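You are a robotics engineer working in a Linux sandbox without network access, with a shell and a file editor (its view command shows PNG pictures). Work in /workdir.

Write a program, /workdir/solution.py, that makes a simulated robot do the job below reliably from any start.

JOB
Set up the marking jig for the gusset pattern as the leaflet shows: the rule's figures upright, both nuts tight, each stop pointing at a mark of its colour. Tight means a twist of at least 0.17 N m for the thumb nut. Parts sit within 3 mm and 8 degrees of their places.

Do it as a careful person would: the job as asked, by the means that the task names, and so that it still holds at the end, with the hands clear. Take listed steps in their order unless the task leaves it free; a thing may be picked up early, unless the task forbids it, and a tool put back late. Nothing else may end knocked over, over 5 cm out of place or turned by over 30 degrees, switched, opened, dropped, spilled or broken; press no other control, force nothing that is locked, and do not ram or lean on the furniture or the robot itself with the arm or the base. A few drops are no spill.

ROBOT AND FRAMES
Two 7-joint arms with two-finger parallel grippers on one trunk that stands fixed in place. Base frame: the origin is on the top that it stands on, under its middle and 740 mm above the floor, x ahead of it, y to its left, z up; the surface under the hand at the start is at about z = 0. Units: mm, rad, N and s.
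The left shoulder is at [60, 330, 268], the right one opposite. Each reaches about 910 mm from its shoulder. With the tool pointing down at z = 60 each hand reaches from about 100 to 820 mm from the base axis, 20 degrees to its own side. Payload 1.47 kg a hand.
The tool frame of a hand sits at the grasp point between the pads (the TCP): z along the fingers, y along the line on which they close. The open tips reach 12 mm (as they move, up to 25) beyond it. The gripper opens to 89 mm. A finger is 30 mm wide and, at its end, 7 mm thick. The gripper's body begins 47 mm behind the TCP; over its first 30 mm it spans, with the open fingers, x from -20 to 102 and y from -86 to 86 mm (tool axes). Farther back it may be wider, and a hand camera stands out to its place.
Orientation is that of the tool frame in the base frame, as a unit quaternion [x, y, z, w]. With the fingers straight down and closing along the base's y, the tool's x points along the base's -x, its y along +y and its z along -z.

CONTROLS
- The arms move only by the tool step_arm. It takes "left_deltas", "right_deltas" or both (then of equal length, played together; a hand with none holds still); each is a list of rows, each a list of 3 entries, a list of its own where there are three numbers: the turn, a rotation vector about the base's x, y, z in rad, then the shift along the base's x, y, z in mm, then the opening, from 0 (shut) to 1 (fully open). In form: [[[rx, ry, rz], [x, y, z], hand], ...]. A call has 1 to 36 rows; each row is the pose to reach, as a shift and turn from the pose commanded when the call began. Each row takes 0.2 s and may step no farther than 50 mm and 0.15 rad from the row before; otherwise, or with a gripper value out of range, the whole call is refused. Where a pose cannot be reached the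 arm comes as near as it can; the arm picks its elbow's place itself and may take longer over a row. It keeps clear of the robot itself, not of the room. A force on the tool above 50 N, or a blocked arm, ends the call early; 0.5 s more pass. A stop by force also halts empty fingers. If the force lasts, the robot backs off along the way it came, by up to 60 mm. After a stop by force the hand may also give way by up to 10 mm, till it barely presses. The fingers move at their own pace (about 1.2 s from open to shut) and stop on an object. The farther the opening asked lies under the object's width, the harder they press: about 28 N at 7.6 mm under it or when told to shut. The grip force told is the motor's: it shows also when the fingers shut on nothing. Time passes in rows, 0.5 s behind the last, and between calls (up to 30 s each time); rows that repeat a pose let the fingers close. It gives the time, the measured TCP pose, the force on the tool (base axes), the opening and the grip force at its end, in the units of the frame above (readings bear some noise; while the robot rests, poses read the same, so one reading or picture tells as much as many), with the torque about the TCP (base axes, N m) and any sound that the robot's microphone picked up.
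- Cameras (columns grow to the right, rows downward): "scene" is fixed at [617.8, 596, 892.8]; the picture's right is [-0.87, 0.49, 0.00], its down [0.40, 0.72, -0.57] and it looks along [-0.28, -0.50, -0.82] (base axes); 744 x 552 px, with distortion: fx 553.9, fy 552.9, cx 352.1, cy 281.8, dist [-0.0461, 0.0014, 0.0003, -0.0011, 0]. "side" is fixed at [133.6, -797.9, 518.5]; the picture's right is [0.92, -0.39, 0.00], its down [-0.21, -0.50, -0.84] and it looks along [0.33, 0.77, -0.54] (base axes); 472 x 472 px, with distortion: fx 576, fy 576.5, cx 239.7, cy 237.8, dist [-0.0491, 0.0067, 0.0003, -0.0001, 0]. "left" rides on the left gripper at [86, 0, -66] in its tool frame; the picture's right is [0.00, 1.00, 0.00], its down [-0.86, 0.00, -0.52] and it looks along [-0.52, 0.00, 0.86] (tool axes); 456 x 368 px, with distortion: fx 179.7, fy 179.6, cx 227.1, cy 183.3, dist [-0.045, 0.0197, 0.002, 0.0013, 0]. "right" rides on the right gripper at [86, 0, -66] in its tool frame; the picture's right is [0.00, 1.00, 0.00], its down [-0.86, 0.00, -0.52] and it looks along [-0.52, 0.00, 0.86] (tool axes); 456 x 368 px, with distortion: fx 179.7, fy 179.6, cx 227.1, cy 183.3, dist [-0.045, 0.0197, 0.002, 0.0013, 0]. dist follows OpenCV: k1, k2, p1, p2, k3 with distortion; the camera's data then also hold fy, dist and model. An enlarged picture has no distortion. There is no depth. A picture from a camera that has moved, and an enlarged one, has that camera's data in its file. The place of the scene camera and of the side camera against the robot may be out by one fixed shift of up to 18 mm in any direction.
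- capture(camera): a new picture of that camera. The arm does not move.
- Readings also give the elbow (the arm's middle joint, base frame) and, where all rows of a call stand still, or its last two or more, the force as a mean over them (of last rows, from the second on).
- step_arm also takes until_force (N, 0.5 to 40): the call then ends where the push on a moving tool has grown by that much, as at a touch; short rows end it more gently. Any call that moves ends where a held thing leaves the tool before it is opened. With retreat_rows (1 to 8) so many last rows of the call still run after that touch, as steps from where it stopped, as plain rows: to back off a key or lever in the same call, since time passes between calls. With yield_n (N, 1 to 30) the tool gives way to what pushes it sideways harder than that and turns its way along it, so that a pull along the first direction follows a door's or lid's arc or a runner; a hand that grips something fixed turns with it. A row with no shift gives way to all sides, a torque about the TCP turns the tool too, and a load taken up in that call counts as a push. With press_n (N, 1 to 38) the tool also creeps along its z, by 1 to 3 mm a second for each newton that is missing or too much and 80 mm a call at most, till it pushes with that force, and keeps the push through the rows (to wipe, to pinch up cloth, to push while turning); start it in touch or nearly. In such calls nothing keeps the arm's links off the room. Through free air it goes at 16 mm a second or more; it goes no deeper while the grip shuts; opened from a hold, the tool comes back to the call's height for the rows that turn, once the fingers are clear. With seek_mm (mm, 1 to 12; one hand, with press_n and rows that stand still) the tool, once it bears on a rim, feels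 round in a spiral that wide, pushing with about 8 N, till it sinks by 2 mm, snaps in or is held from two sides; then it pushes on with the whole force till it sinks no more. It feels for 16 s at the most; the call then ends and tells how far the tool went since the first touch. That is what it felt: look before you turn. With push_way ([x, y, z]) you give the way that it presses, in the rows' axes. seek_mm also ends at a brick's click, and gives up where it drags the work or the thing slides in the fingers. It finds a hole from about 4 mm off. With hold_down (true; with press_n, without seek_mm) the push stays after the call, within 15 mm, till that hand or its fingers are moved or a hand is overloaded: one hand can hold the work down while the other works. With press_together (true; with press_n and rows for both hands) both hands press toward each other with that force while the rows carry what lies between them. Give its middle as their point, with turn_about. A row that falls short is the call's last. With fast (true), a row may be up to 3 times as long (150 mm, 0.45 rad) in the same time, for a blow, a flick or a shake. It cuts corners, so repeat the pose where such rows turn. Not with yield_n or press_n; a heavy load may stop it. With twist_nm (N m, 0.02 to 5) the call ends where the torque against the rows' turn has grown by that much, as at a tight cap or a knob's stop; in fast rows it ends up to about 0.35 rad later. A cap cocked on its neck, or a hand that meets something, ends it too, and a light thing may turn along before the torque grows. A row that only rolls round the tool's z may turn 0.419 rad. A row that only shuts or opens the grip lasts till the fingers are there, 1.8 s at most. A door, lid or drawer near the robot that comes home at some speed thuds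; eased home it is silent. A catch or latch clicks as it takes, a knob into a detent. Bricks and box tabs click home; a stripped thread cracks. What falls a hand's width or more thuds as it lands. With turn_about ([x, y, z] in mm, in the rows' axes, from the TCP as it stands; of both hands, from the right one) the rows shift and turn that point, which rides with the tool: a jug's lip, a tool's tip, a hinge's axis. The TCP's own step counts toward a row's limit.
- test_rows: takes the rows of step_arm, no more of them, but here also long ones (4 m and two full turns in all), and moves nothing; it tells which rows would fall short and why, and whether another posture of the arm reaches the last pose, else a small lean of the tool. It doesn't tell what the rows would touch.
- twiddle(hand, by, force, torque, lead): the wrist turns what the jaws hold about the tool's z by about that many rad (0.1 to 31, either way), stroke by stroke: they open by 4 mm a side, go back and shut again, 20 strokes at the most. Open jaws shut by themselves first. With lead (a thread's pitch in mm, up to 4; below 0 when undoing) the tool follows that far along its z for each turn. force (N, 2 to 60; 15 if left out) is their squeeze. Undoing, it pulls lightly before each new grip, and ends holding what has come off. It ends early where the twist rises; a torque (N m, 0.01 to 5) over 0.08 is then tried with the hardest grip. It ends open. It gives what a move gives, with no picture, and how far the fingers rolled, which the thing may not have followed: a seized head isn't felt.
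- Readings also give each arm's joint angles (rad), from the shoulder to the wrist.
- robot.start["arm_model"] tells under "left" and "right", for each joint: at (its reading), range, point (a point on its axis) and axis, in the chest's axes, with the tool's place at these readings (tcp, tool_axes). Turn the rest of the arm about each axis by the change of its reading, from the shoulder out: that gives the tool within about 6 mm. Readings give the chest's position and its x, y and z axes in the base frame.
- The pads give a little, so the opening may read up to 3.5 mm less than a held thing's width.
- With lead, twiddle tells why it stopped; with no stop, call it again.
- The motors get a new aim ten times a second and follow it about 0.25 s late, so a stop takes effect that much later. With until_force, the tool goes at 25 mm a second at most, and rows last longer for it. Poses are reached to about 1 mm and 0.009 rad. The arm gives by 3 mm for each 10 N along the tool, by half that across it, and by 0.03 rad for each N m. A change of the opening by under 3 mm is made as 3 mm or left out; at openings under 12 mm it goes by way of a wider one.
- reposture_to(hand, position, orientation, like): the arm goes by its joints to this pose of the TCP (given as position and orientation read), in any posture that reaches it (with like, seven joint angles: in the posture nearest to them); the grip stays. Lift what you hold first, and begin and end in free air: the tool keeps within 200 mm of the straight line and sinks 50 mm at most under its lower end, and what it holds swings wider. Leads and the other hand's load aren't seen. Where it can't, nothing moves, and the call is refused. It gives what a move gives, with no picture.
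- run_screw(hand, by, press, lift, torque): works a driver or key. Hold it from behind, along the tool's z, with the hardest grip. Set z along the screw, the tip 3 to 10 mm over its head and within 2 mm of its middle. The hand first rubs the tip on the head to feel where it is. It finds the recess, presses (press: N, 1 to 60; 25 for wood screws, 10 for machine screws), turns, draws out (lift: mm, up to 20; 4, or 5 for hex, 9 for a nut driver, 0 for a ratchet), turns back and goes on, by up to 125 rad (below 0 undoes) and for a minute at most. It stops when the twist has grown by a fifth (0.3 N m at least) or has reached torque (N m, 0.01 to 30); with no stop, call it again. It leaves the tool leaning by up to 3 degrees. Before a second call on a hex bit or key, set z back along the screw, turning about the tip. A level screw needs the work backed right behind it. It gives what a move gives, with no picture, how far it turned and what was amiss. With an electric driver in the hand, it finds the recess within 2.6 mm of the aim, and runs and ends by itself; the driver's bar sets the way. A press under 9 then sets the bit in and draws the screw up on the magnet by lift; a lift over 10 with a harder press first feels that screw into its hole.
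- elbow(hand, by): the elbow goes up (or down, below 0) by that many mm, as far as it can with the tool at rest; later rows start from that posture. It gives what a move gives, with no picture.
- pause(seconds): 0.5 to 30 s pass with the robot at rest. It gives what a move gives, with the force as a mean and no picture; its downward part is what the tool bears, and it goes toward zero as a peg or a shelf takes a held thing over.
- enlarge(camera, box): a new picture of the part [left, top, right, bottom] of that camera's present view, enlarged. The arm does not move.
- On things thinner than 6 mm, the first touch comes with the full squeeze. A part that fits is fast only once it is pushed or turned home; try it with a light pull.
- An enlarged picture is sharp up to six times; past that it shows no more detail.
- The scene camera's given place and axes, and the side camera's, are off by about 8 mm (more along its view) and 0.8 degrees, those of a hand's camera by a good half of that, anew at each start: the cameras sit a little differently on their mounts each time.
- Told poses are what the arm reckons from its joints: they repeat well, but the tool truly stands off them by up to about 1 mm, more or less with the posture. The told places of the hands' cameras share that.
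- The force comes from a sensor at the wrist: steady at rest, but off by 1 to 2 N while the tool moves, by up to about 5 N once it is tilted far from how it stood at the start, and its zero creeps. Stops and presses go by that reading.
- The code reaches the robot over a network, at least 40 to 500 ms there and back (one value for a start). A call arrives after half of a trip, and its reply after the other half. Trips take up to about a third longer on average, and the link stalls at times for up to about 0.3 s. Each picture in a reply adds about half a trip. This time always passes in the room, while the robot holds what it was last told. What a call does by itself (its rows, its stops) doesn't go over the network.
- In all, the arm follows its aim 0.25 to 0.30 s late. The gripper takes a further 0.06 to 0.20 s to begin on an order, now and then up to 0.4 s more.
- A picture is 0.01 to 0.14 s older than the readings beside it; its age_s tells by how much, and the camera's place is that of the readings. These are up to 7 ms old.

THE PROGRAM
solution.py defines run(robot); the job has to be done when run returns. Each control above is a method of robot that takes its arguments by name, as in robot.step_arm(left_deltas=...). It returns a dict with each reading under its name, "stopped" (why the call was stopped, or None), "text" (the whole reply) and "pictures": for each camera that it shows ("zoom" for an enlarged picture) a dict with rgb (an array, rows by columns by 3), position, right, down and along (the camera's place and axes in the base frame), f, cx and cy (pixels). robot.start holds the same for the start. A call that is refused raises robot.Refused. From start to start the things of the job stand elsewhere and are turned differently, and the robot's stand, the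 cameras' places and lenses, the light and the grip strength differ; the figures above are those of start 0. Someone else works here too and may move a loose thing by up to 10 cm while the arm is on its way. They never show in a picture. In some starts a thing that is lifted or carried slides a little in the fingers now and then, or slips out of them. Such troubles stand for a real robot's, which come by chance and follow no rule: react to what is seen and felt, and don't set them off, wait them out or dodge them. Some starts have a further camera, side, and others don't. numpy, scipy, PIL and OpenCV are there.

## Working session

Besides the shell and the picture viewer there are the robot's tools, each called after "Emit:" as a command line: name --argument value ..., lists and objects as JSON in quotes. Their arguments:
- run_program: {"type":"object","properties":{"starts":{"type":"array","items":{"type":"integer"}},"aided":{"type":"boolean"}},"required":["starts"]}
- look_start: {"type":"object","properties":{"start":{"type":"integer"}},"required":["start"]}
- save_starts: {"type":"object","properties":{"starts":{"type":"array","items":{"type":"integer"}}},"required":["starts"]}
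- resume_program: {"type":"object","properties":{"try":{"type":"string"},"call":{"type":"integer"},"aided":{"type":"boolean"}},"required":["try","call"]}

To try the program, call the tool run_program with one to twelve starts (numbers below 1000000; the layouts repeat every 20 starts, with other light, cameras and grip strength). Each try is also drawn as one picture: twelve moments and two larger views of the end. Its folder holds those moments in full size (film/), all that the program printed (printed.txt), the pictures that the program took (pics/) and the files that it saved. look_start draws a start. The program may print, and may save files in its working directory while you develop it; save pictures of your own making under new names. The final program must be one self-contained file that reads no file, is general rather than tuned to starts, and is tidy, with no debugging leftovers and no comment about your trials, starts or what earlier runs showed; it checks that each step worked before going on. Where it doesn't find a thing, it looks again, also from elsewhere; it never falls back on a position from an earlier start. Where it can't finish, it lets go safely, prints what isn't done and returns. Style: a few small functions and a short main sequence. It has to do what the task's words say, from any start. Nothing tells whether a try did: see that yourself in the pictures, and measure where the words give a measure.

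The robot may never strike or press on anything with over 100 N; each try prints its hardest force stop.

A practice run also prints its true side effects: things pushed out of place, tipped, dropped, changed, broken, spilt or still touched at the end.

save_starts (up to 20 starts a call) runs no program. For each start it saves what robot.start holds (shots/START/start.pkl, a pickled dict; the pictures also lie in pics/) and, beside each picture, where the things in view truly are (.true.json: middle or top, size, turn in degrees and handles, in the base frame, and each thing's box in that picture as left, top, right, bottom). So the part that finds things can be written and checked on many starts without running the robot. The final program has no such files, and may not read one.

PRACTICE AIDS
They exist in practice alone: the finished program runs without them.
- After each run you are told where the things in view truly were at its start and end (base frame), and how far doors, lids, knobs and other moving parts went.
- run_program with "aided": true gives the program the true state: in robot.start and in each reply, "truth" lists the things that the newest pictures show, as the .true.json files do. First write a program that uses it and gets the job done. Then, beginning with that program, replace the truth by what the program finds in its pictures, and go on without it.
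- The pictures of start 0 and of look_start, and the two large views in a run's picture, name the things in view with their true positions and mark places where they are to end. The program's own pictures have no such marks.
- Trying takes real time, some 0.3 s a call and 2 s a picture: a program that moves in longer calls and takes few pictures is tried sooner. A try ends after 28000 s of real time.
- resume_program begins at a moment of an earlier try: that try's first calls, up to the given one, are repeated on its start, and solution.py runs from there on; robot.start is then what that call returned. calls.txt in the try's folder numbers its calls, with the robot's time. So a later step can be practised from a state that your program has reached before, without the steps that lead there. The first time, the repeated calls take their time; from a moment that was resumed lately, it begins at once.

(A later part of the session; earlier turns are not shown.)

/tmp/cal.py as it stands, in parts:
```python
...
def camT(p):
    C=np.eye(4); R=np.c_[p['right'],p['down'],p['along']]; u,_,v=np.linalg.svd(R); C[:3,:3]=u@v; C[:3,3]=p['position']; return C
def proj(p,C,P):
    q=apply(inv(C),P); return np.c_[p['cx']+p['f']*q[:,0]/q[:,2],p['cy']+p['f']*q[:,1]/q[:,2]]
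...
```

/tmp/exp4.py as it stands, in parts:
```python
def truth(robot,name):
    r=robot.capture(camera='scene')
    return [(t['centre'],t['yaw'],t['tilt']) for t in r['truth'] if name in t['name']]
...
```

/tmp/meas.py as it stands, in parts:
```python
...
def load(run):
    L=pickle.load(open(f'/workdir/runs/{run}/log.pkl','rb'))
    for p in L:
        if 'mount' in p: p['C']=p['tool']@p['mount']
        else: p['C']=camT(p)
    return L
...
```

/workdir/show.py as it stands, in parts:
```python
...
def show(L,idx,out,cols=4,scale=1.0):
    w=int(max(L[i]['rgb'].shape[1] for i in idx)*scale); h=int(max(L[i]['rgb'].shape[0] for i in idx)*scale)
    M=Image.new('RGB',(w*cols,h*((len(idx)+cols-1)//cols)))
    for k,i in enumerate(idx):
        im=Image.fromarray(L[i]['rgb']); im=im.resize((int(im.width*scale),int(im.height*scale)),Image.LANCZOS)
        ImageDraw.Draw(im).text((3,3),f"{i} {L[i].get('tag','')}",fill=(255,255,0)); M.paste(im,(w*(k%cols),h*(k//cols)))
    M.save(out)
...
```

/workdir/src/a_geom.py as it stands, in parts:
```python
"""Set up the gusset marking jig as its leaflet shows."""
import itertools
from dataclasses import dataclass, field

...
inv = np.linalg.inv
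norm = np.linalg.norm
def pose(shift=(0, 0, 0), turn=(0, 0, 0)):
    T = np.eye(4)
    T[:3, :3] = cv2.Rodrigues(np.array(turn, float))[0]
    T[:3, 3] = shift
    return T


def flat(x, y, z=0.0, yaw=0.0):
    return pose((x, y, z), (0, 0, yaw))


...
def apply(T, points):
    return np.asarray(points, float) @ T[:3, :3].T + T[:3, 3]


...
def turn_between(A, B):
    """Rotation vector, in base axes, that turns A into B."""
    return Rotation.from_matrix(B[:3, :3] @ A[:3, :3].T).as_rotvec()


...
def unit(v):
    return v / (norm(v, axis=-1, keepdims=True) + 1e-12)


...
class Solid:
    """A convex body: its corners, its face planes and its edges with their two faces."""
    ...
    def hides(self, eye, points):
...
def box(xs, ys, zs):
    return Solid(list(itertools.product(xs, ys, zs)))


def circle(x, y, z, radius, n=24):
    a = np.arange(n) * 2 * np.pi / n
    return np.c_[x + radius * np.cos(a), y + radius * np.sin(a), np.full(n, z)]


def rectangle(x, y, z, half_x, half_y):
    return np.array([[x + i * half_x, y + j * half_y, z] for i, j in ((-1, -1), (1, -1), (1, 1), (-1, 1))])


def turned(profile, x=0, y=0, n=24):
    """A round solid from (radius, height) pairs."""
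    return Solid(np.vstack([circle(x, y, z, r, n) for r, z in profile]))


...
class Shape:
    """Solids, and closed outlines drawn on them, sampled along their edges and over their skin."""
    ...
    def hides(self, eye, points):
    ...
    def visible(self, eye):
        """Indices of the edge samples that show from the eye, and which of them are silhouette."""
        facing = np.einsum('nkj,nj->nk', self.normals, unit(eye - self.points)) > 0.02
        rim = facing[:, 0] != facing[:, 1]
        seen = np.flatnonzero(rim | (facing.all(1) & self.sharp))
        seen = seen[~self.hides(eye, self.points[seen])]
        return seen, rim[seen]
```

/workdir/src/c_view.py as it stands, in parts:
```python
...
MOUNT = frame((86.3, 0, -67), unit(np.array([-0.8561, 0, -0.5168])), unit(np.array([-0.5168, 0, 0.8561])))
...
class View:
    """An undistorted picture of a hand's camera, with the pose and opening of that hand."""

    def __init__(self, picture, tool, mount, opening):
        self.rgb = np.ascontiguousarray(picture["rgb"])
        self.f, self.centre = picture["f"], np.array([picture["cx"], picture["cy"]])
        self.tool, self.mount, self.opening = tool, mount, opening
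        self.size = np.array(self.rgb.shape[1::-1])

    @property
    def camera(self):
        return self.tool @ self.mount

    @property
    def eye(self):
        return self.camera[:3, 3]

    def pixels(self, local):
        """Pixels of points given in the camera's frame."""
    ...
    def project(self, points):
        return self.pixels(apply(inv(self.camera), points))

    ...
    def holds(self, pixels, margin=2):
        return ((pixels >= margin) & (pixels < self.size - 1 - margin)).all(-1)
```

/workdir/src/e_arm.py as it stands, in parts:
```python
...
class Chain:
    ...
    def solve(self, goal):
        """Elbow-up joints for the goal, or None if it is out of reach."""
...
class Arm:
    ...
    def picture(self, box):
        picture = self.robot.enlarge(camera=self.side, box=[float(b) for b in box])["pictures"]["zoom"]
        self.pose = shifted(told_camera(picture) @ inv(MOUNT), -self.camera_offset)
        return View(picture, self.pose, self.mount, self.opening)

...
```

Emit:
run_program --starts '[0]' --aided true

```text
start 0: the program ran to its end; ended at 382 s after 62 calls; force stops 0; side effects: none; picture: runs/010_start0/film.png
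truly, at the start (base frame, mm): marking jig middle [400.0, 20.0, 18.0], turned -90.0 degrees; gusset pattern middle [425.0, 448.0, 22.0], turned -9.0 degrees; inch rule middle [414.0, 371.0, 23.0], turned -9.0 degrees; end fence middle [385.0, 315.0, 24.0], turned -99.0 degrees; short pencil middle [296.0, 328.0, 61.0], turned -99.0 degrees; try square middle [253.0, -263.0, 17.0], turned -127.0 degrees; brass weight middle [250.0, -348.0, 25.0], turned -103.0 degrees; brass weight middle [347.0, -285.0, 25.0], turned -66.0 degrees; red notch stop middle [413.0, -289.0, 25.0], turned -93.0 degrees; yellow notch stop middle [519.0, -257.0, 23.0], turned -72.0 degrees; red notch stop middle [514.0, -400.0, 21.0], turned 177.0 degrees; blue notch stop middle [416.0, -239.0, 25.0], turned -93.0 degrees; red notch stop middle [489.0, -293.0, 25.0], turned -93.0 degrees; yellow notch stop middle [441.0, -369.0, 15.0], turned 145.0 degrees; blue notch stop middle [524.0, -343.0, 23.0], turned 143.0 degrees; thumb nut middle [474.0, 301.0, 20.0], turned -99.0 degrees
truly, at the end (base frame, mm): marking jig middle [400.0, 20.0, 18.0], turned -90.0 degrees; gusset pattern middle [425.0, 448.0, 22.0], turned -9.0 degrees; inch rule middle [423.0, 21.0, 22.0], turned -90.0 degrees; end fence middle [385.0, 315.0, 24.0], turned -99.0 degrees; short pencil middle [296.0, 328.0, 61.0], turned -99.0 degrees; try square middle [253.0, -263.0, 17.0], turned -127.0 degrees; brass weight middle [250.0, -348.0, 25.0], turned -103.0 degrees; brass weight middle [347.0, -285.0, 25.0], turned -66.0 degrees; red notch stop middle [413.0, -289.0, 25.0], turned -93.0 degrees; yellow notch stop middle [519.0, -257.0, 23.0], turned -72.0 degrees; red notch stop middle [514.0, -400.0, 21.0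], turned 177.0 degrees; blue notch stop middle [416.0, -239.0, 25.0], turned -93.0 degrees; red notch stop middle [489.0, -293.0, 25.0], turned -93.0 degrees; yellow notch stop middle [441.0, -369.0, 15.0], turned 145.0 degrees; blue notch stop middle [524.0, -343.0, 23.0], turned 143.0 degrees; thumb nut middle [423.0, 188.0, 30.0], turned -113.0 degrees
True [ 1.6 -0.5 -0.8  2.7  1.  -0.1  0.1]
True [ 1.6 -0.5 -0.8  2.7  1.  -0.1  0.1]
True [ 1.3 -0.4 -0.5  2.7  1.4  0.   1.3]
True [ 1.3 -0.4 -0.5  2.7  1.4  0.   1.3]
True [ 1.5 -0.5 -0.9  2.8  0.2 -0.1 -0.8]
True [ 1.5 -0.5 -0.9  2.8  0.2 -0.1 -0.8]
lower None [423.2 187.8  59.6] w 23.6 F [0.2 0.  0.6] M [0.   0.06 0.01] g 27.8 t 82.8 []
    [([423.0, 188.0, 36.0], -99.0, 0)]
tw 0.2 None [423.  187.9  57.5] w 35.6 F [-0.1  0.   0.2] M [-0.02 -0.01  0.03] g 0.1 t 143.3 ['fingers rolled: 17.104', 'strokes: 6']
    [([423.0, 188.0, 33.0], 0.0, 0)]
tw 0.2 None [423.3 187.9  54. ] w 35.6 F [0.  0.1 0.2] M [-0.03  0.    0.01] g 0.1 t 203.5 ['fingers rolled: 15.882', 'strokes: 6']
    [([423.0, 188.0, 31.0], 169.0, 0)]
tw 0.2 the twist at the wrist rose to the torque asked for [422.8 187.6  53. ] w 36.0 F [-0.2 -0.1  0. ] M [ 0.01 -0.04  0.  ] g 0.0 t 238.4 ['fingers rolled: 4.643', 'strokes: 4']
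    [([423.0, 188.0, 30.0], -107.0, 0)]
tw 0.2 the twist at the wrist rose to the torque asked for [422.7 187.3  52.7] w 36.0 F [-0.1  0.1  0. ] M [-0.03 -0.03  0.  ] g 0.0 t 271.2 ['fingers rolled: 2.339', 'strokes: 5']
    [([423.0, 188.0, 30.0], -110.0, 0)]
tw 0.25 the twist at the wrist rose to the torque asked for [422.9 187.3  52.1] w 35.6 F [0.  0.3 0.1] M [-0.06  0.01  0.01] g 0.0 t 287.5 ['fingers rolled: 0.908', 'strokes: 2']
    [([423.0, 188.0, 30.0], -111.0, 0)]
tw 0.3 None [423.1 187.8  51.7] w 36.0 F [-0.1  0.4  0. ] M [-0.07 -0.02  0.01] g 0.0 t 307.1 ['fingers rolled: 3.002', 'strokes: 2']
    [([423.0, 188.0, 30.0], -112.0, 0)]
tw 0.4 None [422.7 187.7  51.1] w 36.8 F [-0.1  0.1 -0.1] M [-0.05 -0.02  0.01] g 0.2 t 332.6 ['fingers rolled: 3.002', 'strokes: 3']
    [([423.0, 188.0, 30.0], -112.0, 0)]
tw 0.5 None [422.8 187.9  50.4] w 35.6 F [-0.3  0.   0.1] M [-0.02 -0.04  0.02] g 0.1 t 357.4 ['fingers rolled: 3.002', 'strokes: 3']
    [([423.0, 188.0, 30.0], -113.0, 0)]
tw 0.7 None [423.1 188.1  48.9] w 35.6 F [0. 0. 0.] M [-0.01  0.    0.  ] g 0.0 t 381.1 ['fingers rolled: 3.002', 'strokes: 3']
    [([423.0, 188.0, 30.0], -113.0, 0)]
```

```bash
cd /workdir; sed -e 's/"[a-z]* joints allow[^"]*"//' runs/010_start0/printed.txt | cut -c1-300
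cat > /tmp/hand.py <<'E'
import sys; sys.path.insert(0,'/tmp')
from cal import *
out=pickle.load(open('/workdir/runs/010_start0/hand.pkl','rb')); ims=[]
for p,T,w in out:
    C=camT(p); ray=unit(T[:3,3]-C[:3,3]); ax=0 if abs(ray@T[:3,1])>.7 else 1
    near=p['f']>2500
    S=4 if near else 1.6
    u=(np.arange(640)-320)/S+(30 if ax==0 and near else 0); v=(np.arange(520)-520)/S+(45 if near else 45)
    U,V=np.meshgrid(u,v); Q=np.zeros(U.shape+(3,)); Q[...,ax]=U; Q[...,2]=V
    px=proj(p,C,apply(T,Q.reshape(-1,3))).reshape(520,640,2).astype('f4')
    im=cv2.remap(p['rgb'],px[...,0],px[...,1],cv2.INTER_LINEAR); im=(255*(im/255.)**.55).astype('u1')
    st=20 if near else 50
    for k in range(-300,301,st):
        x=int((k-u[0])*S); y=int((k-v[0])*S)
        cv2.line(im,(x,0),(x,519),(255,255,0) if k else (255,0,0),1); cv2.line(im,(0,y),(639,y),(255,255,0) if k else (255,0,0),1)
    ims.append(im)
ims=[ims[i] for i in (2,3,4,5,8,7)]
cv2.imwrite('/tmp/m.png',np.vstack([np.hstack(ims[k:k+3]) for k in (0,3)])[...,::-1])
E
python3 /tmp/hand.py
```

```text
True [ 1.6 -0.5 -0.8  2.7  1.  -0.1  0.1]
True [ 1.6 -0.5 -0.8  2.7  1.  -0.1  0.1]
True [ 1.3 -0.4 -0.5  2.7  1.4  0.   1.3]
True [ 1.3 -0.4 -0.5  2.7  1.4  0.   1.3]
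True [ 1.5 -0.5 -0.9  2.8  0.2 -0.1 -0.8]
True [ 1.5 -0.5 -0.9  2.8  0.2 -0.1 -0.8]
lower None [423.2 187.8  59.6] w 23.6 F [0.2 0.  0.6] M [0.   0.06 0.01] g 27.8 t 82.8 []
    [([423.0, 188.0, 36.0], -99.0, 0)]
tw 0.2 None [423.  187.9  57.5] w 35.6 F [-0.1  0.   0.2] M [-0.02 -0.01  0.03] g 0.1 t 143.3 ['fingers rolled: 17.104', 'strokes: 6']
    [([423.0, 188.0, 33.0], 0.0, 0)]
tw 0.2 None [423.3 187.9  54. ] w 35.6 F [0.  0.1 0.2] M [-0.03  0.    0.01] g 0.1 t 203.5 ['fingers rolled: 15.882', 'strokes: 6']
    [([423.0, 188.0, 31.0], 169.0, 0)]
tw 0.2 the twist at the wrist rose to the torque asked for [422.8 187.6  53. ] w 36.0 F [-0.2 -0.1  0. ] M [ 0.01 -0.04  0.  ] g 0.0 t 238.4 ['fingers rolled: 4.643', 'strokes: 4']
    [([423.0, 188.0, 30.0], -107.0, 0)]
tw 0.2 the twist at the wrist rose to the torque asked for [422.7 187.3  52.7] w 36.0 F [-0.1  0.1  0. ] M [-0.03 -0.03  0.  ] g 0.0 t 271.2 ['fingers rolled: 2.339', 'strokes: 5']
    [([423.0, 188.0, 30.0], -110.0, 0)]
tw 0.25 the twist at the wrist rose to the torque asked for [422.9 187.3  52.1] w 35.6 F [0.  0.3 0.1] M [-0.06  0.01  0.01] g 0.0 t 287.5 ['fingers rolled: 0.908', 'strokes: 2']
    [([423.0, 188.0, 30.0], -111.0, 0)]
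tw 0.3 None [423.1 187.8  51.7] w 36.0 F [-0.1  0.4  0. ] M [-0.07 -0.02  0.01] g 0.0 t 307.1 ['fingers rolled: 3.002', 'strokes: 2']
    [([423.0, 188.0, 30.0], -112.0, 0)]
tw 0.4 None [422.7 187.7  51.1] w 36.8 F [-0.1  0.1 -0.1] M [-0.05 -0.02  0.01] g 0.2 t 332.6 ['fingers rolled: 3.002', 'strokes: 3']
    [([423.0, 188.0, 30.0], -112.0, 0)]
tw 0.5 None [422.8 187.9  50.4] w 35.6 F [-0.3  0.   0.1] M [-0.02 -0.04  0.02] g 0.1 t 357.4 ['fingers rolled: 3.002', 'strokes: 3']
    [([423.0, 188.0, 30.0], -113.0, 0)]
tw 0.7 None [423.1 188.1  48.9] w 35.6 F [0. 0. 0.] M [-0.01  0.    0.  ] g 0.0 t 381.1 ['fingers rolled: 3.002', 'strokes: 3']
    [([423.0, 188.0, 30.0], -113.0, 0)]
```

View /tmp/m.png

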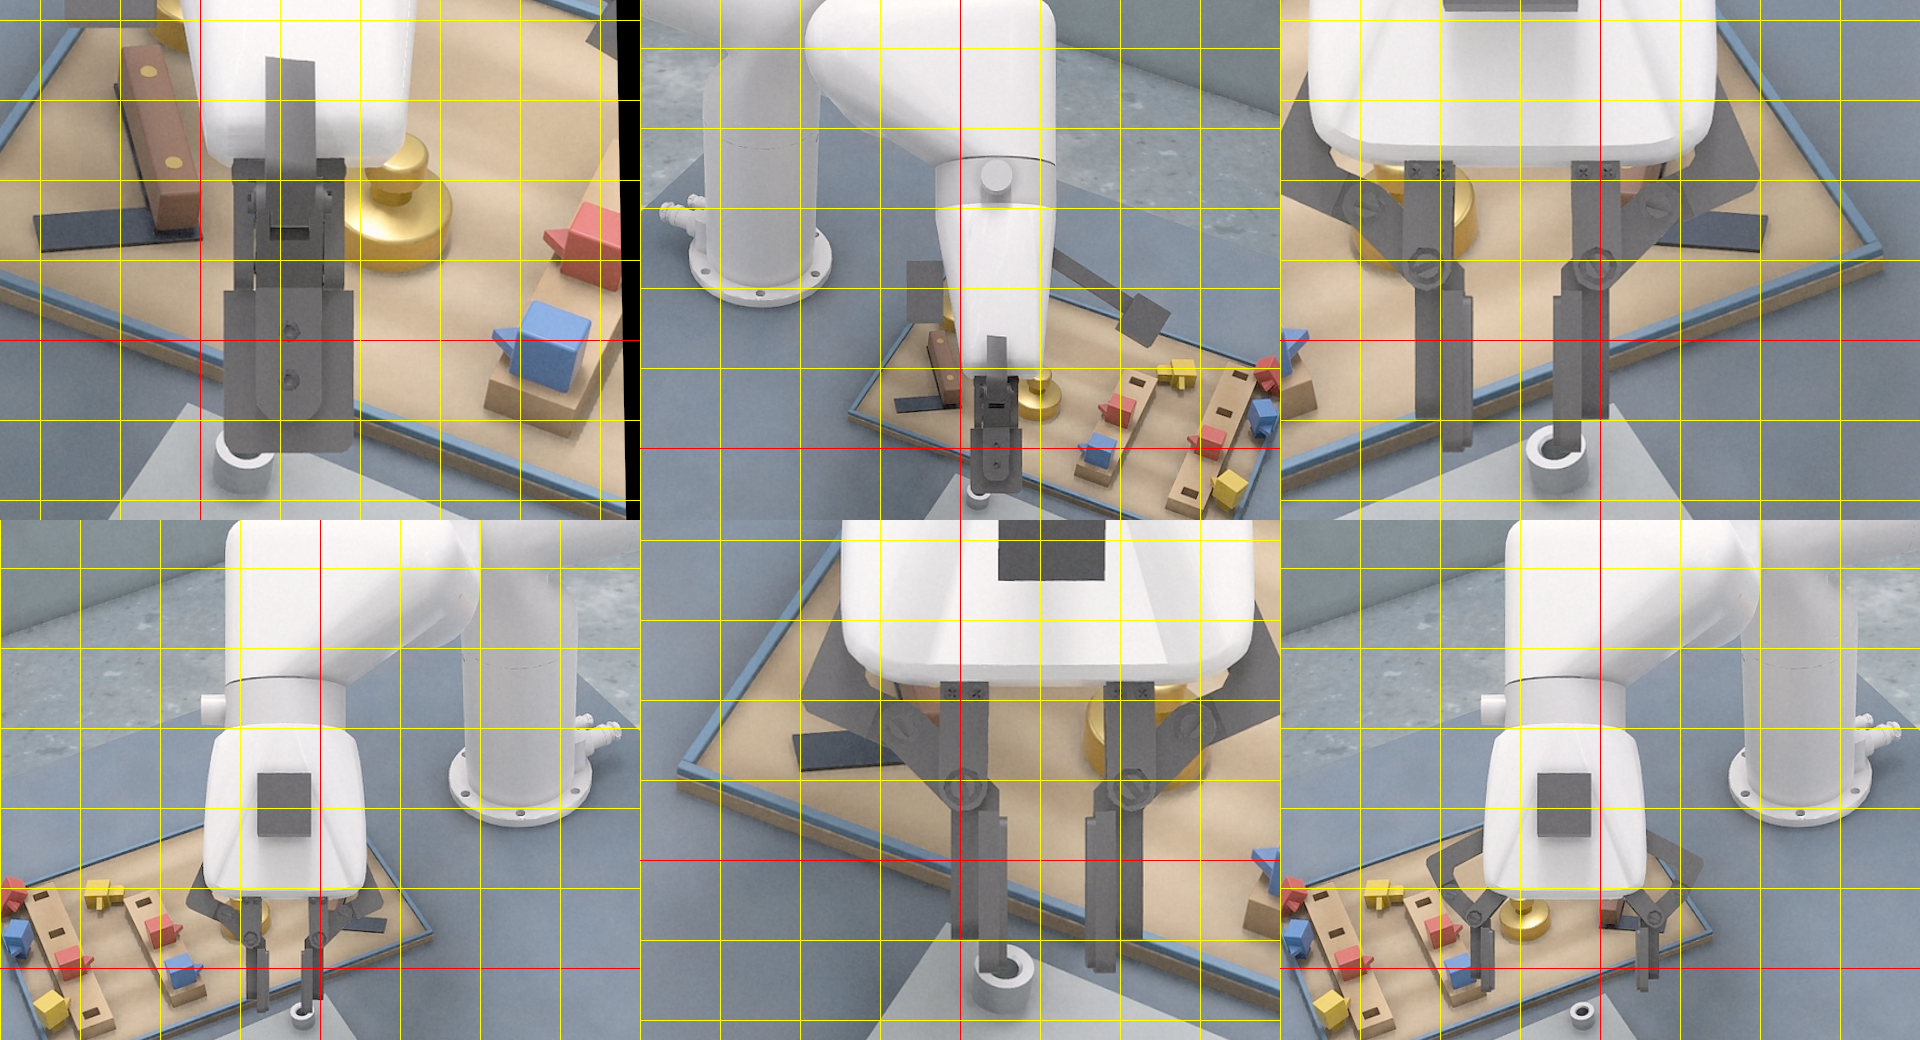

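```bash
cd /workdir
cat > /tmp/ds.py <<'E'
import sys,pickle,os,time
for f in sorted(os.listdir('/workdir/src')):
    if f.endswith('.py') and f[0]<'z' and not f.startswith('y_'): exec(compile(open('/workdir/src/'+f).read(),'/workdir/src/'+f,'exec'))
NS=[0,2,3,4,5,6,7,8,10,11,14,18]
R=np.radians
def mk(p):
    v=View(dict(rgb=p['rgb'],f=p['f'],cx=p['cx'],cy=p['cy']),p['tool'],p['mount'],p['opening']); v.tag,v.hand=p['tag'],p['hand']; return v
def load(n,run='009'):
    L=[mk(p) for p in pickle.load(open(f'/workdir/runs/{run}_start{n}/log.pkl','rb'))]
    try: th=pickle.load(open(f'/workdir/runs/{run}_start{n}/truth.pkl','rb'))
    except Exception: th=None
    return L,th
def sel(L,tag,hand=None): return [v for v in L if v.tag==tag and hand in(None,v.hand)]
def tpose(th,name):
    t=[t for t in th if name in t['name']][0]; return flat(*t['centre'][:2],0,R(t['yaw']))
def sheet(ims,cols=4,scale=1,out='/tmp/m.png'):
    h=max(i.shape[0] for i in ims); w=max(i.shape[1] for i in ims)
    ims=[cv2.copyMakeBorder(i,0,h-i.shape[0],0,w-i.shape[1],0) for i in ims]
    ims=ims+[np.zeros_like(ims[0])]*(-len(ims)%cols)
    o=np.vstack([np.hstack(ims[k:k+cols]) for k in range(0,len(ims),cols)])[...,::-1]
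    cv2.imwrite(out,cv2.resize(o,None,fx=scale,fy=scale,interpolation=cv2.INTER_AREA))
def draw(v,items,text='',im=None):
    im=v.rgb.copy() if im is None else im
    for sh,T in items:
        idx,_=sh.visible(apply(inv(T),v.eye))
        for u in v.project(apply(T,sh.points[idx])).clip(-9,999): cv2.circle(im,tuple(np.round(u).astype(int).tolist()),1,(0,255,255),-1)
    cv2.putText(im,text,(4,18),0,0.6,(255,255,0),2)
    return im
E
cat > /tmp/t1.py <<'E'
exec(open('/tmp/ds.py').read())
ims=[]
for n in NS:
    L,th=load(n)
    xs,ys=np.meshgrid(np.arange(720,60,-2.),np.arange(800,-760,-2.),indexing='ij'); P=np.dstack([xs,ys,np.full_like(xs,20)])
    out=np.zeros(P.shape,'u1'); best=np.full(xs.shape,1e9)
    for v in sel(L,'survey'):
        px=v.project(P).astype('f4'); d=norm(P-v.eye,axis=2)+.01*norm(px-v.size/2,axis=2); ok=v.holds(px)&(d<best)
        out[ok]=cv2.remap(v.rgb,px[...,0],px[...,1],cv2.INTER_LINEAR)[ok]; best[ok]=d[ok]
    cv2.putText(out,str(n),(4,22),0,0.8,(255,255,0),2); ims.append(out)
sheet(ims,3,.8)
E
python3 /tmp/t1.py
```

```text
(no output)
```

View /tmp/m.png

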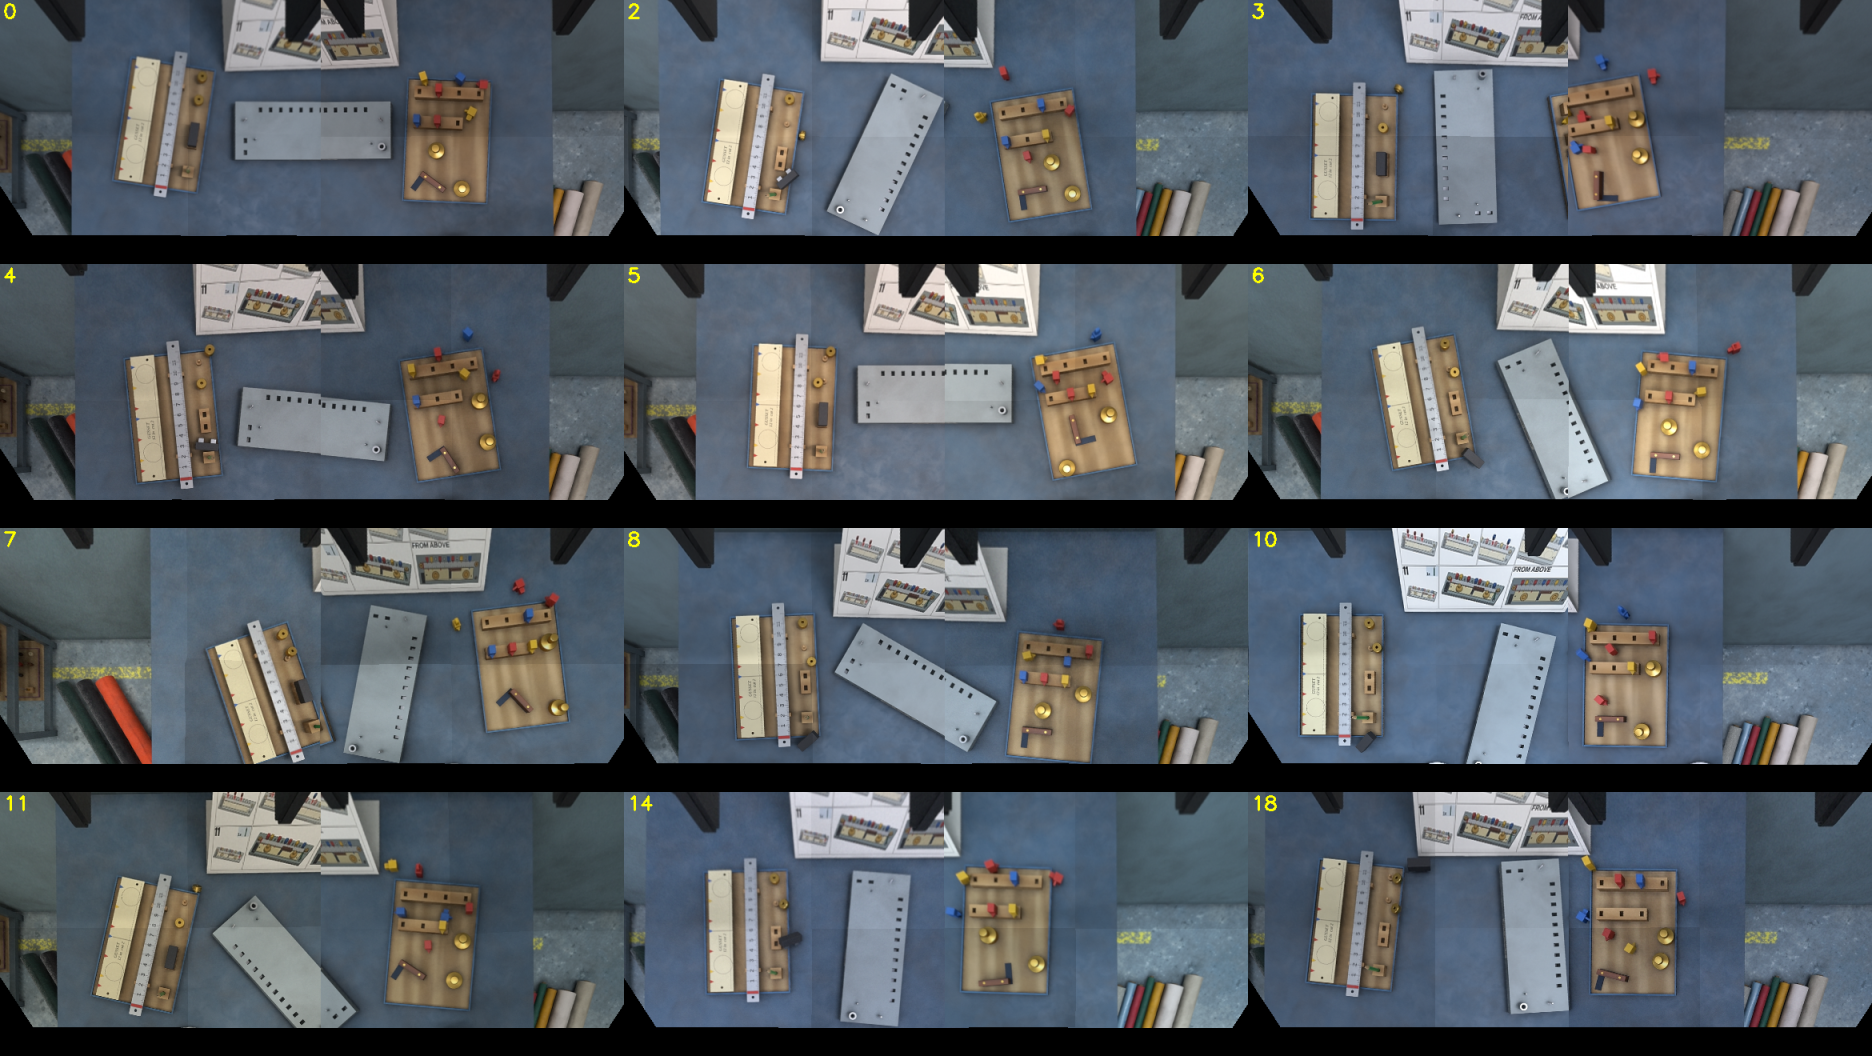

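```bash
cd /workdir && cat > src/b_shapes.py <<'E'


# ---------------------------------------------------------------- the things of the job

INCH = 25.4


def block(x, y, half_x, half_y, bottom, top):
    return box((x - half_x, x + half_x), (y - half_y, y + half_y), (bottom, top))


def peg(y=0):
    return Solid(np.vstack([rectangle(0, y, 1, 4, 6), rectangle(0, y, -9.8, 4, 6), rectangle(0, y, -12, 2.5, 4.5)]))


def tray(xs, ys):
    (x0, x1), (y0, y1) = xs, ys
    return [box(xs, ys, (0, 7)), box(xs, (y0, y0 + 4), (0, 11)), box(xs, (y1 - 4, y1), (0, 11)),
            box((x0, x0 + 4), ys, (0, 11)), box((x1 - 4, x1), ys, (0, 11))]


def line(a, b):
    return np.array([a, b], float)


def fingertip(opening):
    """How far the fingertips reach beyond the TCP."""
    return np.sqrt(55 ** 2 - (opening / 2 - 8.94) ** 2) - 29.64


@functools.cache
def hand_shape(opening, wrist=True):
    tip, half = fingertip(opening), opening / 2
    solids = []
    for s in (-1, 1):
        knuckle = ((half + 3, tip - 40), (half + 18, tip - 42), (min(half + 50, 88), tip - 66), (50, -75), (10, -47))
        solids += [box((-15.3, 15.3), (s * half, s * (half + 7)), (tip - 40, tip)),
                   box((-8.5, 8.5), (s * (half + 1), s * (half + 13.5)), (tip - 45, tip - 8)),
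                   Solid([(x, s * y, z) for x in (-14, 14) for y, z in knuckle])]
    solids.append(Solid(np.vstack([rectangle(0, 0, -47, 25, 52), rectangle(0, 0, -150, 38, 52)])))
    if wrist:
        camera = ((92, -61), (107, -84), (86, -104), (30, -128), (66, -78))
        solids += [Solid([(x, y, z) for y in (-16, 16) for x, z in camera]), block(-43, 0, 14, 18, -120, -80),
                   turned(((52, -140), (52, -190)), n=12), turned(((40, -180), (110, -215), (122, -250), (90, -295)), n=12)]
    return Shape(solids, spacing=4)


JIG = Shape([block(0, 0, 190, 72, 0, 20), turned(((9, 20), (9, 32)), 172, -45)]
            + [turned(((3, 20), (3, 34), (2, 35)), x, 23, 12) for x in (-168, 168)]
            + [turned(((2.5, 20), (2.5, 26), (1.35, 28)), x, y, 12) for x, y in ((-142, -23), (142, -35))],
            [rectangle(INCH * k, 52, 20, 4.3, 6.3) for k in range(-5, 6)]
            + [rectangle(-165, y, 20, 4.4, 6.4) for y in (-25, -55)] + [circle(172, -45, 32, 5.5)], spacing=3)
E
cat > src/d_fit.py <<'E'


# ---------------------------------------------------------------- fitting shapes to pictures

def hidden(view, points, others):
    """Which points the hand or the other things keep from the camera."""
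    covered = np.zeros(len(points), bool)
    for shape, T in [(hand_shape(round(view.opening), False), view.tool)] + [(o.shape, o.pose) for o in others]:
        back = inv(T)
        covered |= shape.hides(apply(back, view.eye), apply(back, points))
    return covered


def outline(shape, T, view, others):
    """The edge samples that show in the view: their points, weights, pixels and normals in the picture."""
    seen, rim = shape.visible(apply(inv(T), view.eye))
    points = apply(T, shape.points[seen])
    pixels = view.project(points)
    keep = np.flatnonzero(view.holds(pixels, 3))
    keep = keep[~hidden(view, points[keep], others)]
    tangents = unit(view.project(points + 0.1 * shape.tangents[seen] @ T[:3, :3].T) - pixels)
    return shape.points[seen][keep], np.where(rim, 1, 0.6)[keep], pixels[keep], tangents[keep, ::-1] * (1, -1)


def sample(image, pixels):
    return cv2.remap(image, pixels.astype('f4'), None, cv2.INTER_LINEAR, borderMode=cv2.BORDER_REPLICATE)


def nearest_edges(view, pixels, normals, reach):
    """How far along its normal each pixel finds an edge, and how clear that edge is (0 to 1)."""
    steps = np.arange(-np.ceil(reach) - 1, np.ceil(reach) + 1.1, 0.5)
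    grid = pixels[:, None] + steps[:, None] * normals[:, None]
    profile = np.mean([sample(view.smooth, grid + k * normals[:, None, ::-1] * (1, -1)) for k in (-1.5, 0, 1.5)], 0)
    slope = norm(profile[:, 2:] - profile[:, :-2], axis=2) / (profile.mean((1, 2))[:, None] + 20)
    before, here, after, steps = slope[:, :-2], slope[:, 1:-1], slope[:, 2:], steps[2:-2]
    merit = ((here >= after) & (here > before)) * np.clip(here / 0.08 - 0.15, 0, 1) * np.exp(-(steps / reach) ** 2)
    best = np.arange(len(pixels)), merit.argmax(1)
    return steps[best[1]] + ((before - after) / (before - 2 * here + after - 1e-9))[best] / 4, merit[best]


def best_slide(view, pixels, normals, reach):
    """The shift in the picture, up to the reach, that lays the outline on the most edges."""
    image = cv2.GaussianBlur(np.log(view.smooth + 20), (0, 0), max(1, reach / 16))
    steps = np.linspace(-reach, reach, 25)
    shifts = np.array(list(itertools.product(steps, steps)))
    every = len(pixels) // 300 + 1
    grid, step = pixels[::every] + shifts[:, None], normals[::every] * max(1, reach / 16)
    slope = norm(sample(image, grid + step) - sample(image, grid - step), axis=2)
    return shifts[(np.tanh(slope / 0.25).mean(1) - 0.04 * (norm(shifts, axis=1) / reach) ** 2).argmax()]


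def adjust(shape, views, model, spread, reaches, others=(), slide=0.0):
    """Parameters, expected within their spread of zero, for which the shape's edges meet the pictures' edges.

    model(parameters) gives the shape's pose and the cameras' mount. The reaches (mm) narrow the search for edges.
    """
    spread = np.asarray(spread, float)
    x = np.zeros(len(spread))
    for reach in reaches:
        T, mount = model(x * spread)
        nudged = [model((x + 0.01 * step) * spread) for step in np.eye(len(x))]
        rows = []
        for view in views:
            view.mount = view.mount if mount is None else mount
            points, weights, pixels, normals = outline(shape, T, view, others)
            if len(points) < 8:
                continue
            scale = view.f / norm(apply(T, points) - view.eye, axis=1)
            shift = best_slide(view, pixels, normals, slide * scale.mean()) if slide else np.zeros(2)
            offsets, merits = nearest_edges(view, pixels + shift, normals, max(reach * scale.mean(), 1.5))
            moved = [view.pixels(apply(inv(view.tool @ (view.mount if m is None else m)) @ P, points)) for P, m in nudged]
            slopes = np.einsum('knj,nj->nk', np.array(moved) - pixels, normals) / 0.01
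            rows.append(np.c_[slopes / scale[:, None], (offsets + normals @ shift) / scale,
                              weights * merits * 100 / max(len(points), 40)])
        if not rows:
            break
        J, misses, weights = np.vstack(rows)[:, :-2], *np.vstack(rows)[:, -2:].T
        step = np.zeros(len(x))
        for width in (slide + reach, reach / 2, reach / 3, reach / 3):
            weighed = J.T * weights / (1 + ((misses - J @ step) / width) ** 2)
            step = np.linalg.solve(weighed @ J + np.eye(len(x)), weighed @ misses - x)
        x, slide = x + step, 0.0
    return model(x * spread)


def fit(shape, T, views, spread, others=(), slide=0.0, reaches=(2.5, 1.5, 1, 0.7, 0.7), axes=None):
    """Refine a pose. The spread is what is expected of shifts (mm) and turns (degrees) along the axes."""
    A = np.eye(4) if axes is None else axes.copy()
    A[:3, 3] = apply(T, shape.centre)

    def model(x):
        return A @ pose(x[:3], np.radians(x[3:])) @ inv(A) @ T, None
    return adjust(shape, views, model, spread, reaches, others, slide)[0]


def calibrate(jig, views):
    """The jig's pose and the camera's mount from views of the jig that one hand took from several sides."""
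    def model(x):
        return jig @ flat(*x[:2], 0, np.radians(x[2])), MOUNT @ pose(x[3:6], np.radians(x[6:]))
    return adjust(JIG, views, model, (8, 8, 2, 4, 4, 4, 0.5, 0.5, 0.5), (4, 3, 2, 1.5, 1, 0.7, 0.7), slide=14)


def edge_match(shape, T, views, others=()):
    """The share of the shape's visible edges that the pictures show."""
    merits, weights = [np.zeros(1)], [np.ones(1)]
    for view in views:
        points, weight, pixels, normals = outline(shape, T, view, others)
        if len(points):
            reach = max(1.5, 0.8 * view.f / norm(apply(T, points).mean(0) - view.eye))
            merits.append(nearest_edges(view, pixels, normals, reach)[1])
            weights.append(weight)
    return np.average(np.concatenate(merits), weights=np.concatenate(weights))
E
python3 - <<'E'
import re
p='/workdir/src/a_geom.py'; s=open(p).read()
s=s.replace('import itertools\n','import functools\nimport itertools\n'); open(p,'w').write(s)
p='/workdir/src/c_view.py'; s=open(p).read()
s=s.replace('''    @property
    def camera(self):''','''    @functools.cached_property
    def smooth(self):
        return cv2.GaussianBlur(self.rgb.astype('f4'), (0, 0), 0.8)

    @property
    def camera(self):'''); open(p,'w').write(s)
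E
cat > /tmp/t2.py <<'E'
exec(open('/tmp/ds.py').read())
rng=np.random.default_rng(0); CAL={}
for n in NS:
    L,th=load(n); J=tpose(th,'jig')
    for h in('left','right'):
        vs=sel(L,'jig',h); out=[]; t=time.time()
        for k in range(3):
            J0=J@flat(*rng.uniform(-7,7,2),0,R(rng.uniform(-1.5,1.5)))
            out.append(calibrate(J0,vs))
        Jf,M=out[-1]; CAL[n,h]=(Jf,M); D=inv(MOUNT)@M
        print(n,h[0],(Jf-J)[:2,3].round(1),round(np.degrees(turn_between(J,Jf)[2]),1),D[:3,3].round(1),np.degrees(turn_between(np.eye(4),D)).round(2),'m%.2f'%edge_match(JIG,Jf,vs),'rep %.2f'%max(norm(apply(inv(o[1]),(0,0,25))-apply(inv(M),(0,0,25))) for o in out),'%.1fs'%((time.time()-t)/3))
pickle.dump(CAL,open('/tmp/CAL.pkl','wb'))
E
python3 /tmp/t2.py
```

```text
0 l [0.1 0. ] 0.0 [-1.   4.1  5. ] [ 0.11 -0.18 -0.14] m0.84 rep 0.08 0.1s
0 r [-1.1 -0.3] 0.4 [ 2.8  0.5 -2.8] [-0.01  0.22  0.17] m0.88 rep 0.06 0.1s
2 l [ 0.3 -0.7] -0.0 [-0.2  2.7 -0. ] [ 0.4   0.07 -0.04] m0.87 rep 0.11 0.1s
2 r [-1.4  0.2] -0.1 [-3.5  1.4 -5.8] [0.02 0.11 0.16] m0.87 rep 0.04 0.1s
3 l [1.1 0.6] -0.3 [-0.3  6.7  9.5] [-0.09  0.11  0.09] m0.88 rep 0.05 0.1s
3 r [0.  0.3] -0.2 [ 0.1  0.8 -0.5] [0.52 0.22 0.2 ] m0.81 rep 0.08 0.1s
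4 l [ 0.9 -0.1] 0.6 [ 2.6 -6.1  6.2] [0.11 0.31 0.31] m0.86 rep 0.03 0.1s
4 r [1.  1.1] 0.2 [ 0.5  0.7 -3.1] [ 0.13 -0.23 -0.21] m0.85 rep 0.08 0.1s
5 l [-1.1  0.8] 0.1 [-4.5 -0.  -0.5] [-0.26 -0.05 -0.01] m0.85 rep 0.02 0.1s
5 r [-0.2  0.2] -0.1 [1.9 1.4 3.9] [ 0.05 -0.23 -0.28] m0.86 rep 0.04 0.1s
6 l [0.1 1.1] -0.3 [-1.1 -4.3 -1.7] [ 0.06  0.04 -0.07] m0.84 rep 0.07 0.1s
6 r [-0.7  0.6] 0.6 [-1.8  0.2  0.4] [ 0.21 -0.31 -0.2 ] m0.89 rep 0.06 0.1s
7 l [-0.5  0.9] 0.4 [ 3.8 -3.   2.4] [ 0.23  0.14 -0.06] m0.88 rep 0.10 0.1s
7 r [-0.3  0.5] 0.2 [ 3.3  0.4 -6. ] [0.14 0.12 0.1 ] m0.85 rep 0.08 0.1s
8 l [ 0.  -0.2] -0.1 [-2.2  1.9 -3.9] [-0.17 -0.14 -0.02] m0.91 rep 0.03 0.1s
8 r [-0.1  0.4] 0.1 [2.5 1.8 6.3] [-0.36 -0.12  0.01] m0.87 rep 0.08 0.1s
10 l [ 0.2 -0.4] -0.0 [ -0.7  -3.7 -10. ] [ 0.01 -0.05  0.1 ] m0.86 rep 0.10 0.1s
10 r [0.5 0.3] -0.3 [ 0.3  0.1 -8.4] [ 0.35 -0.17 -0.08] m0.85 rep 0.04 0.1s
11 l [0.8 0.3] 0.6 [-2.8 -0.9 -6.2] [0.18 0.25 0.29] m0.86 rep 0.06 0.1s
11 r [-0.8  0.1] 0.4 [-0.7 -5.1  0.8] [-0.03  0.2   0.06] m0.85 rep 0.08 0.1s
14 l [-0.3  0.5] 0.1 [ 0.7  2.  -1.1] [-0.11  0.41  0.17] m0.82 rep 0.06 0.1s
14 r [ 0.3 -0.1] 0.4 [-4.5 -0.6 10.8] [-0.11 -0.05  0.07] m0.82 rep 0.02 0.1s
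18 l [-0.6 -0.2] 0.5 [ 4.1 -3.2  2.2] [-0.3   0.11 -0.1 ] m0.87 rep 0.10 0.1s
18 r [0.6 1.4] -0.3 [4.1 1.8 7.5] [0.03 0.15 0.  ] m0.88 rep 0.04 0.1s
```

```bash
cd /workdir && cat >> /tmp/ds.py <<'E'
def calload(n):
    L,th=load(n); CAL=pickle.load(open('/tmp/CAL.pkl','rb'))
    for v in L: v.mount=CAL[n,v.hand][1]
    return L,th,CAL[n,'left'][0]
def ortho(v,F,xs,ys,z,S):
    U,V=np.meshgrid(np.arange(xs[0],xs[1],1/S),np.arange(ys[1],ys[0],-1/S)); px=v.project(apply(F,np.dstack([U,V,np.full_like(U,z)]))).astype('f4')
    return cv2.remap(v.rgb,px[...,0],px[...,1],cv2.INTER_CUBIC)
def grid(im,xs,ys,S,st=20):
    im=im.copy()
    for k in range(-400,401,st):
        c=(255,0,0) if k%100==0 else (0,255,255)
        for m in range(-400,401,st):
            cv2.circle(im,(int((k-xs[0])*S),int((ys[1]-m)*S)),2 if k%100==0 and m%100==0 else 1,(255,0,0) if k%100==0 or m%100==0 else (0,255,255),-1)
    return im
E
cat > /tmp/t2.py <<'E'
exec(open('/tmp/ds.py').read())
CAL={}
for n in NS:
    L,th=load(n); J=tpose(th,'jig'); o=[]
    for h in('left','right'):
        vs=sel(L,'jig',h)+sel(L,'survey',h)
        Jf,M=CAL[n,h]=calibrate(J,vs); o+=[(Jf-J)[:2,3].round(1),round(np.degrees(turn_between(J,Jf)[2]),2)]
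    print(n,*o)
pickle.dump(CAL,open('/tmp/CAL.pkl','wb'))
ims=[]
L,th,J=calload(8); xs,ys,S=(-200,200),(-130,150),2.2
for z in(11,21): ims.append(grid(ortho(sel(L,'tray','left')[1],tpose(th,'rule'),xs,ys,z,S),xs,ys,S))
for z in(11,21): ims.append(grid(ortho(sel(L,'tray','right')[1],flat(325,-285,0,R(-6)),xs,ys,z,S),xs,ys,S))
sheet(ims,2)
E
python3 /tmp/t2.py
```

```text
0 [0.1 0. ] 0.02 [-0.2  0. ] -0.14
2 [ 0.7 -0.2] -0.42 [-1.2  0.4] -0.35
3 [1.2 0.6] -0.16 [0.4 0.3] 0.52
4 [ 0.9 -0.1] 0.63 [1.1 1.1] 0.11
5 [-1.   0.8] 0.22 [-0.1  0.2] -0.19
6 [0.2 0.8] -0.13 [-0.3  0.7] -0.12
7 [-0.2  0.9] -0.02 [-0.1  0.9] -0.01
8 [-0.2  0. ] -0.24 [0.4 0.3] -0.19
10 [ 0.1 -0.4] 0.01 [0.4 0.1] -0.21
11 [0.5 0.4] 0.37 [-0.6 -0.3] 0.1
14 [-0.5  0.3] 0.2 [ 0.4 -0.2] 0.31
18 [-0.4 -0.2] 0.17 [0.3 1.4] 0.14
```

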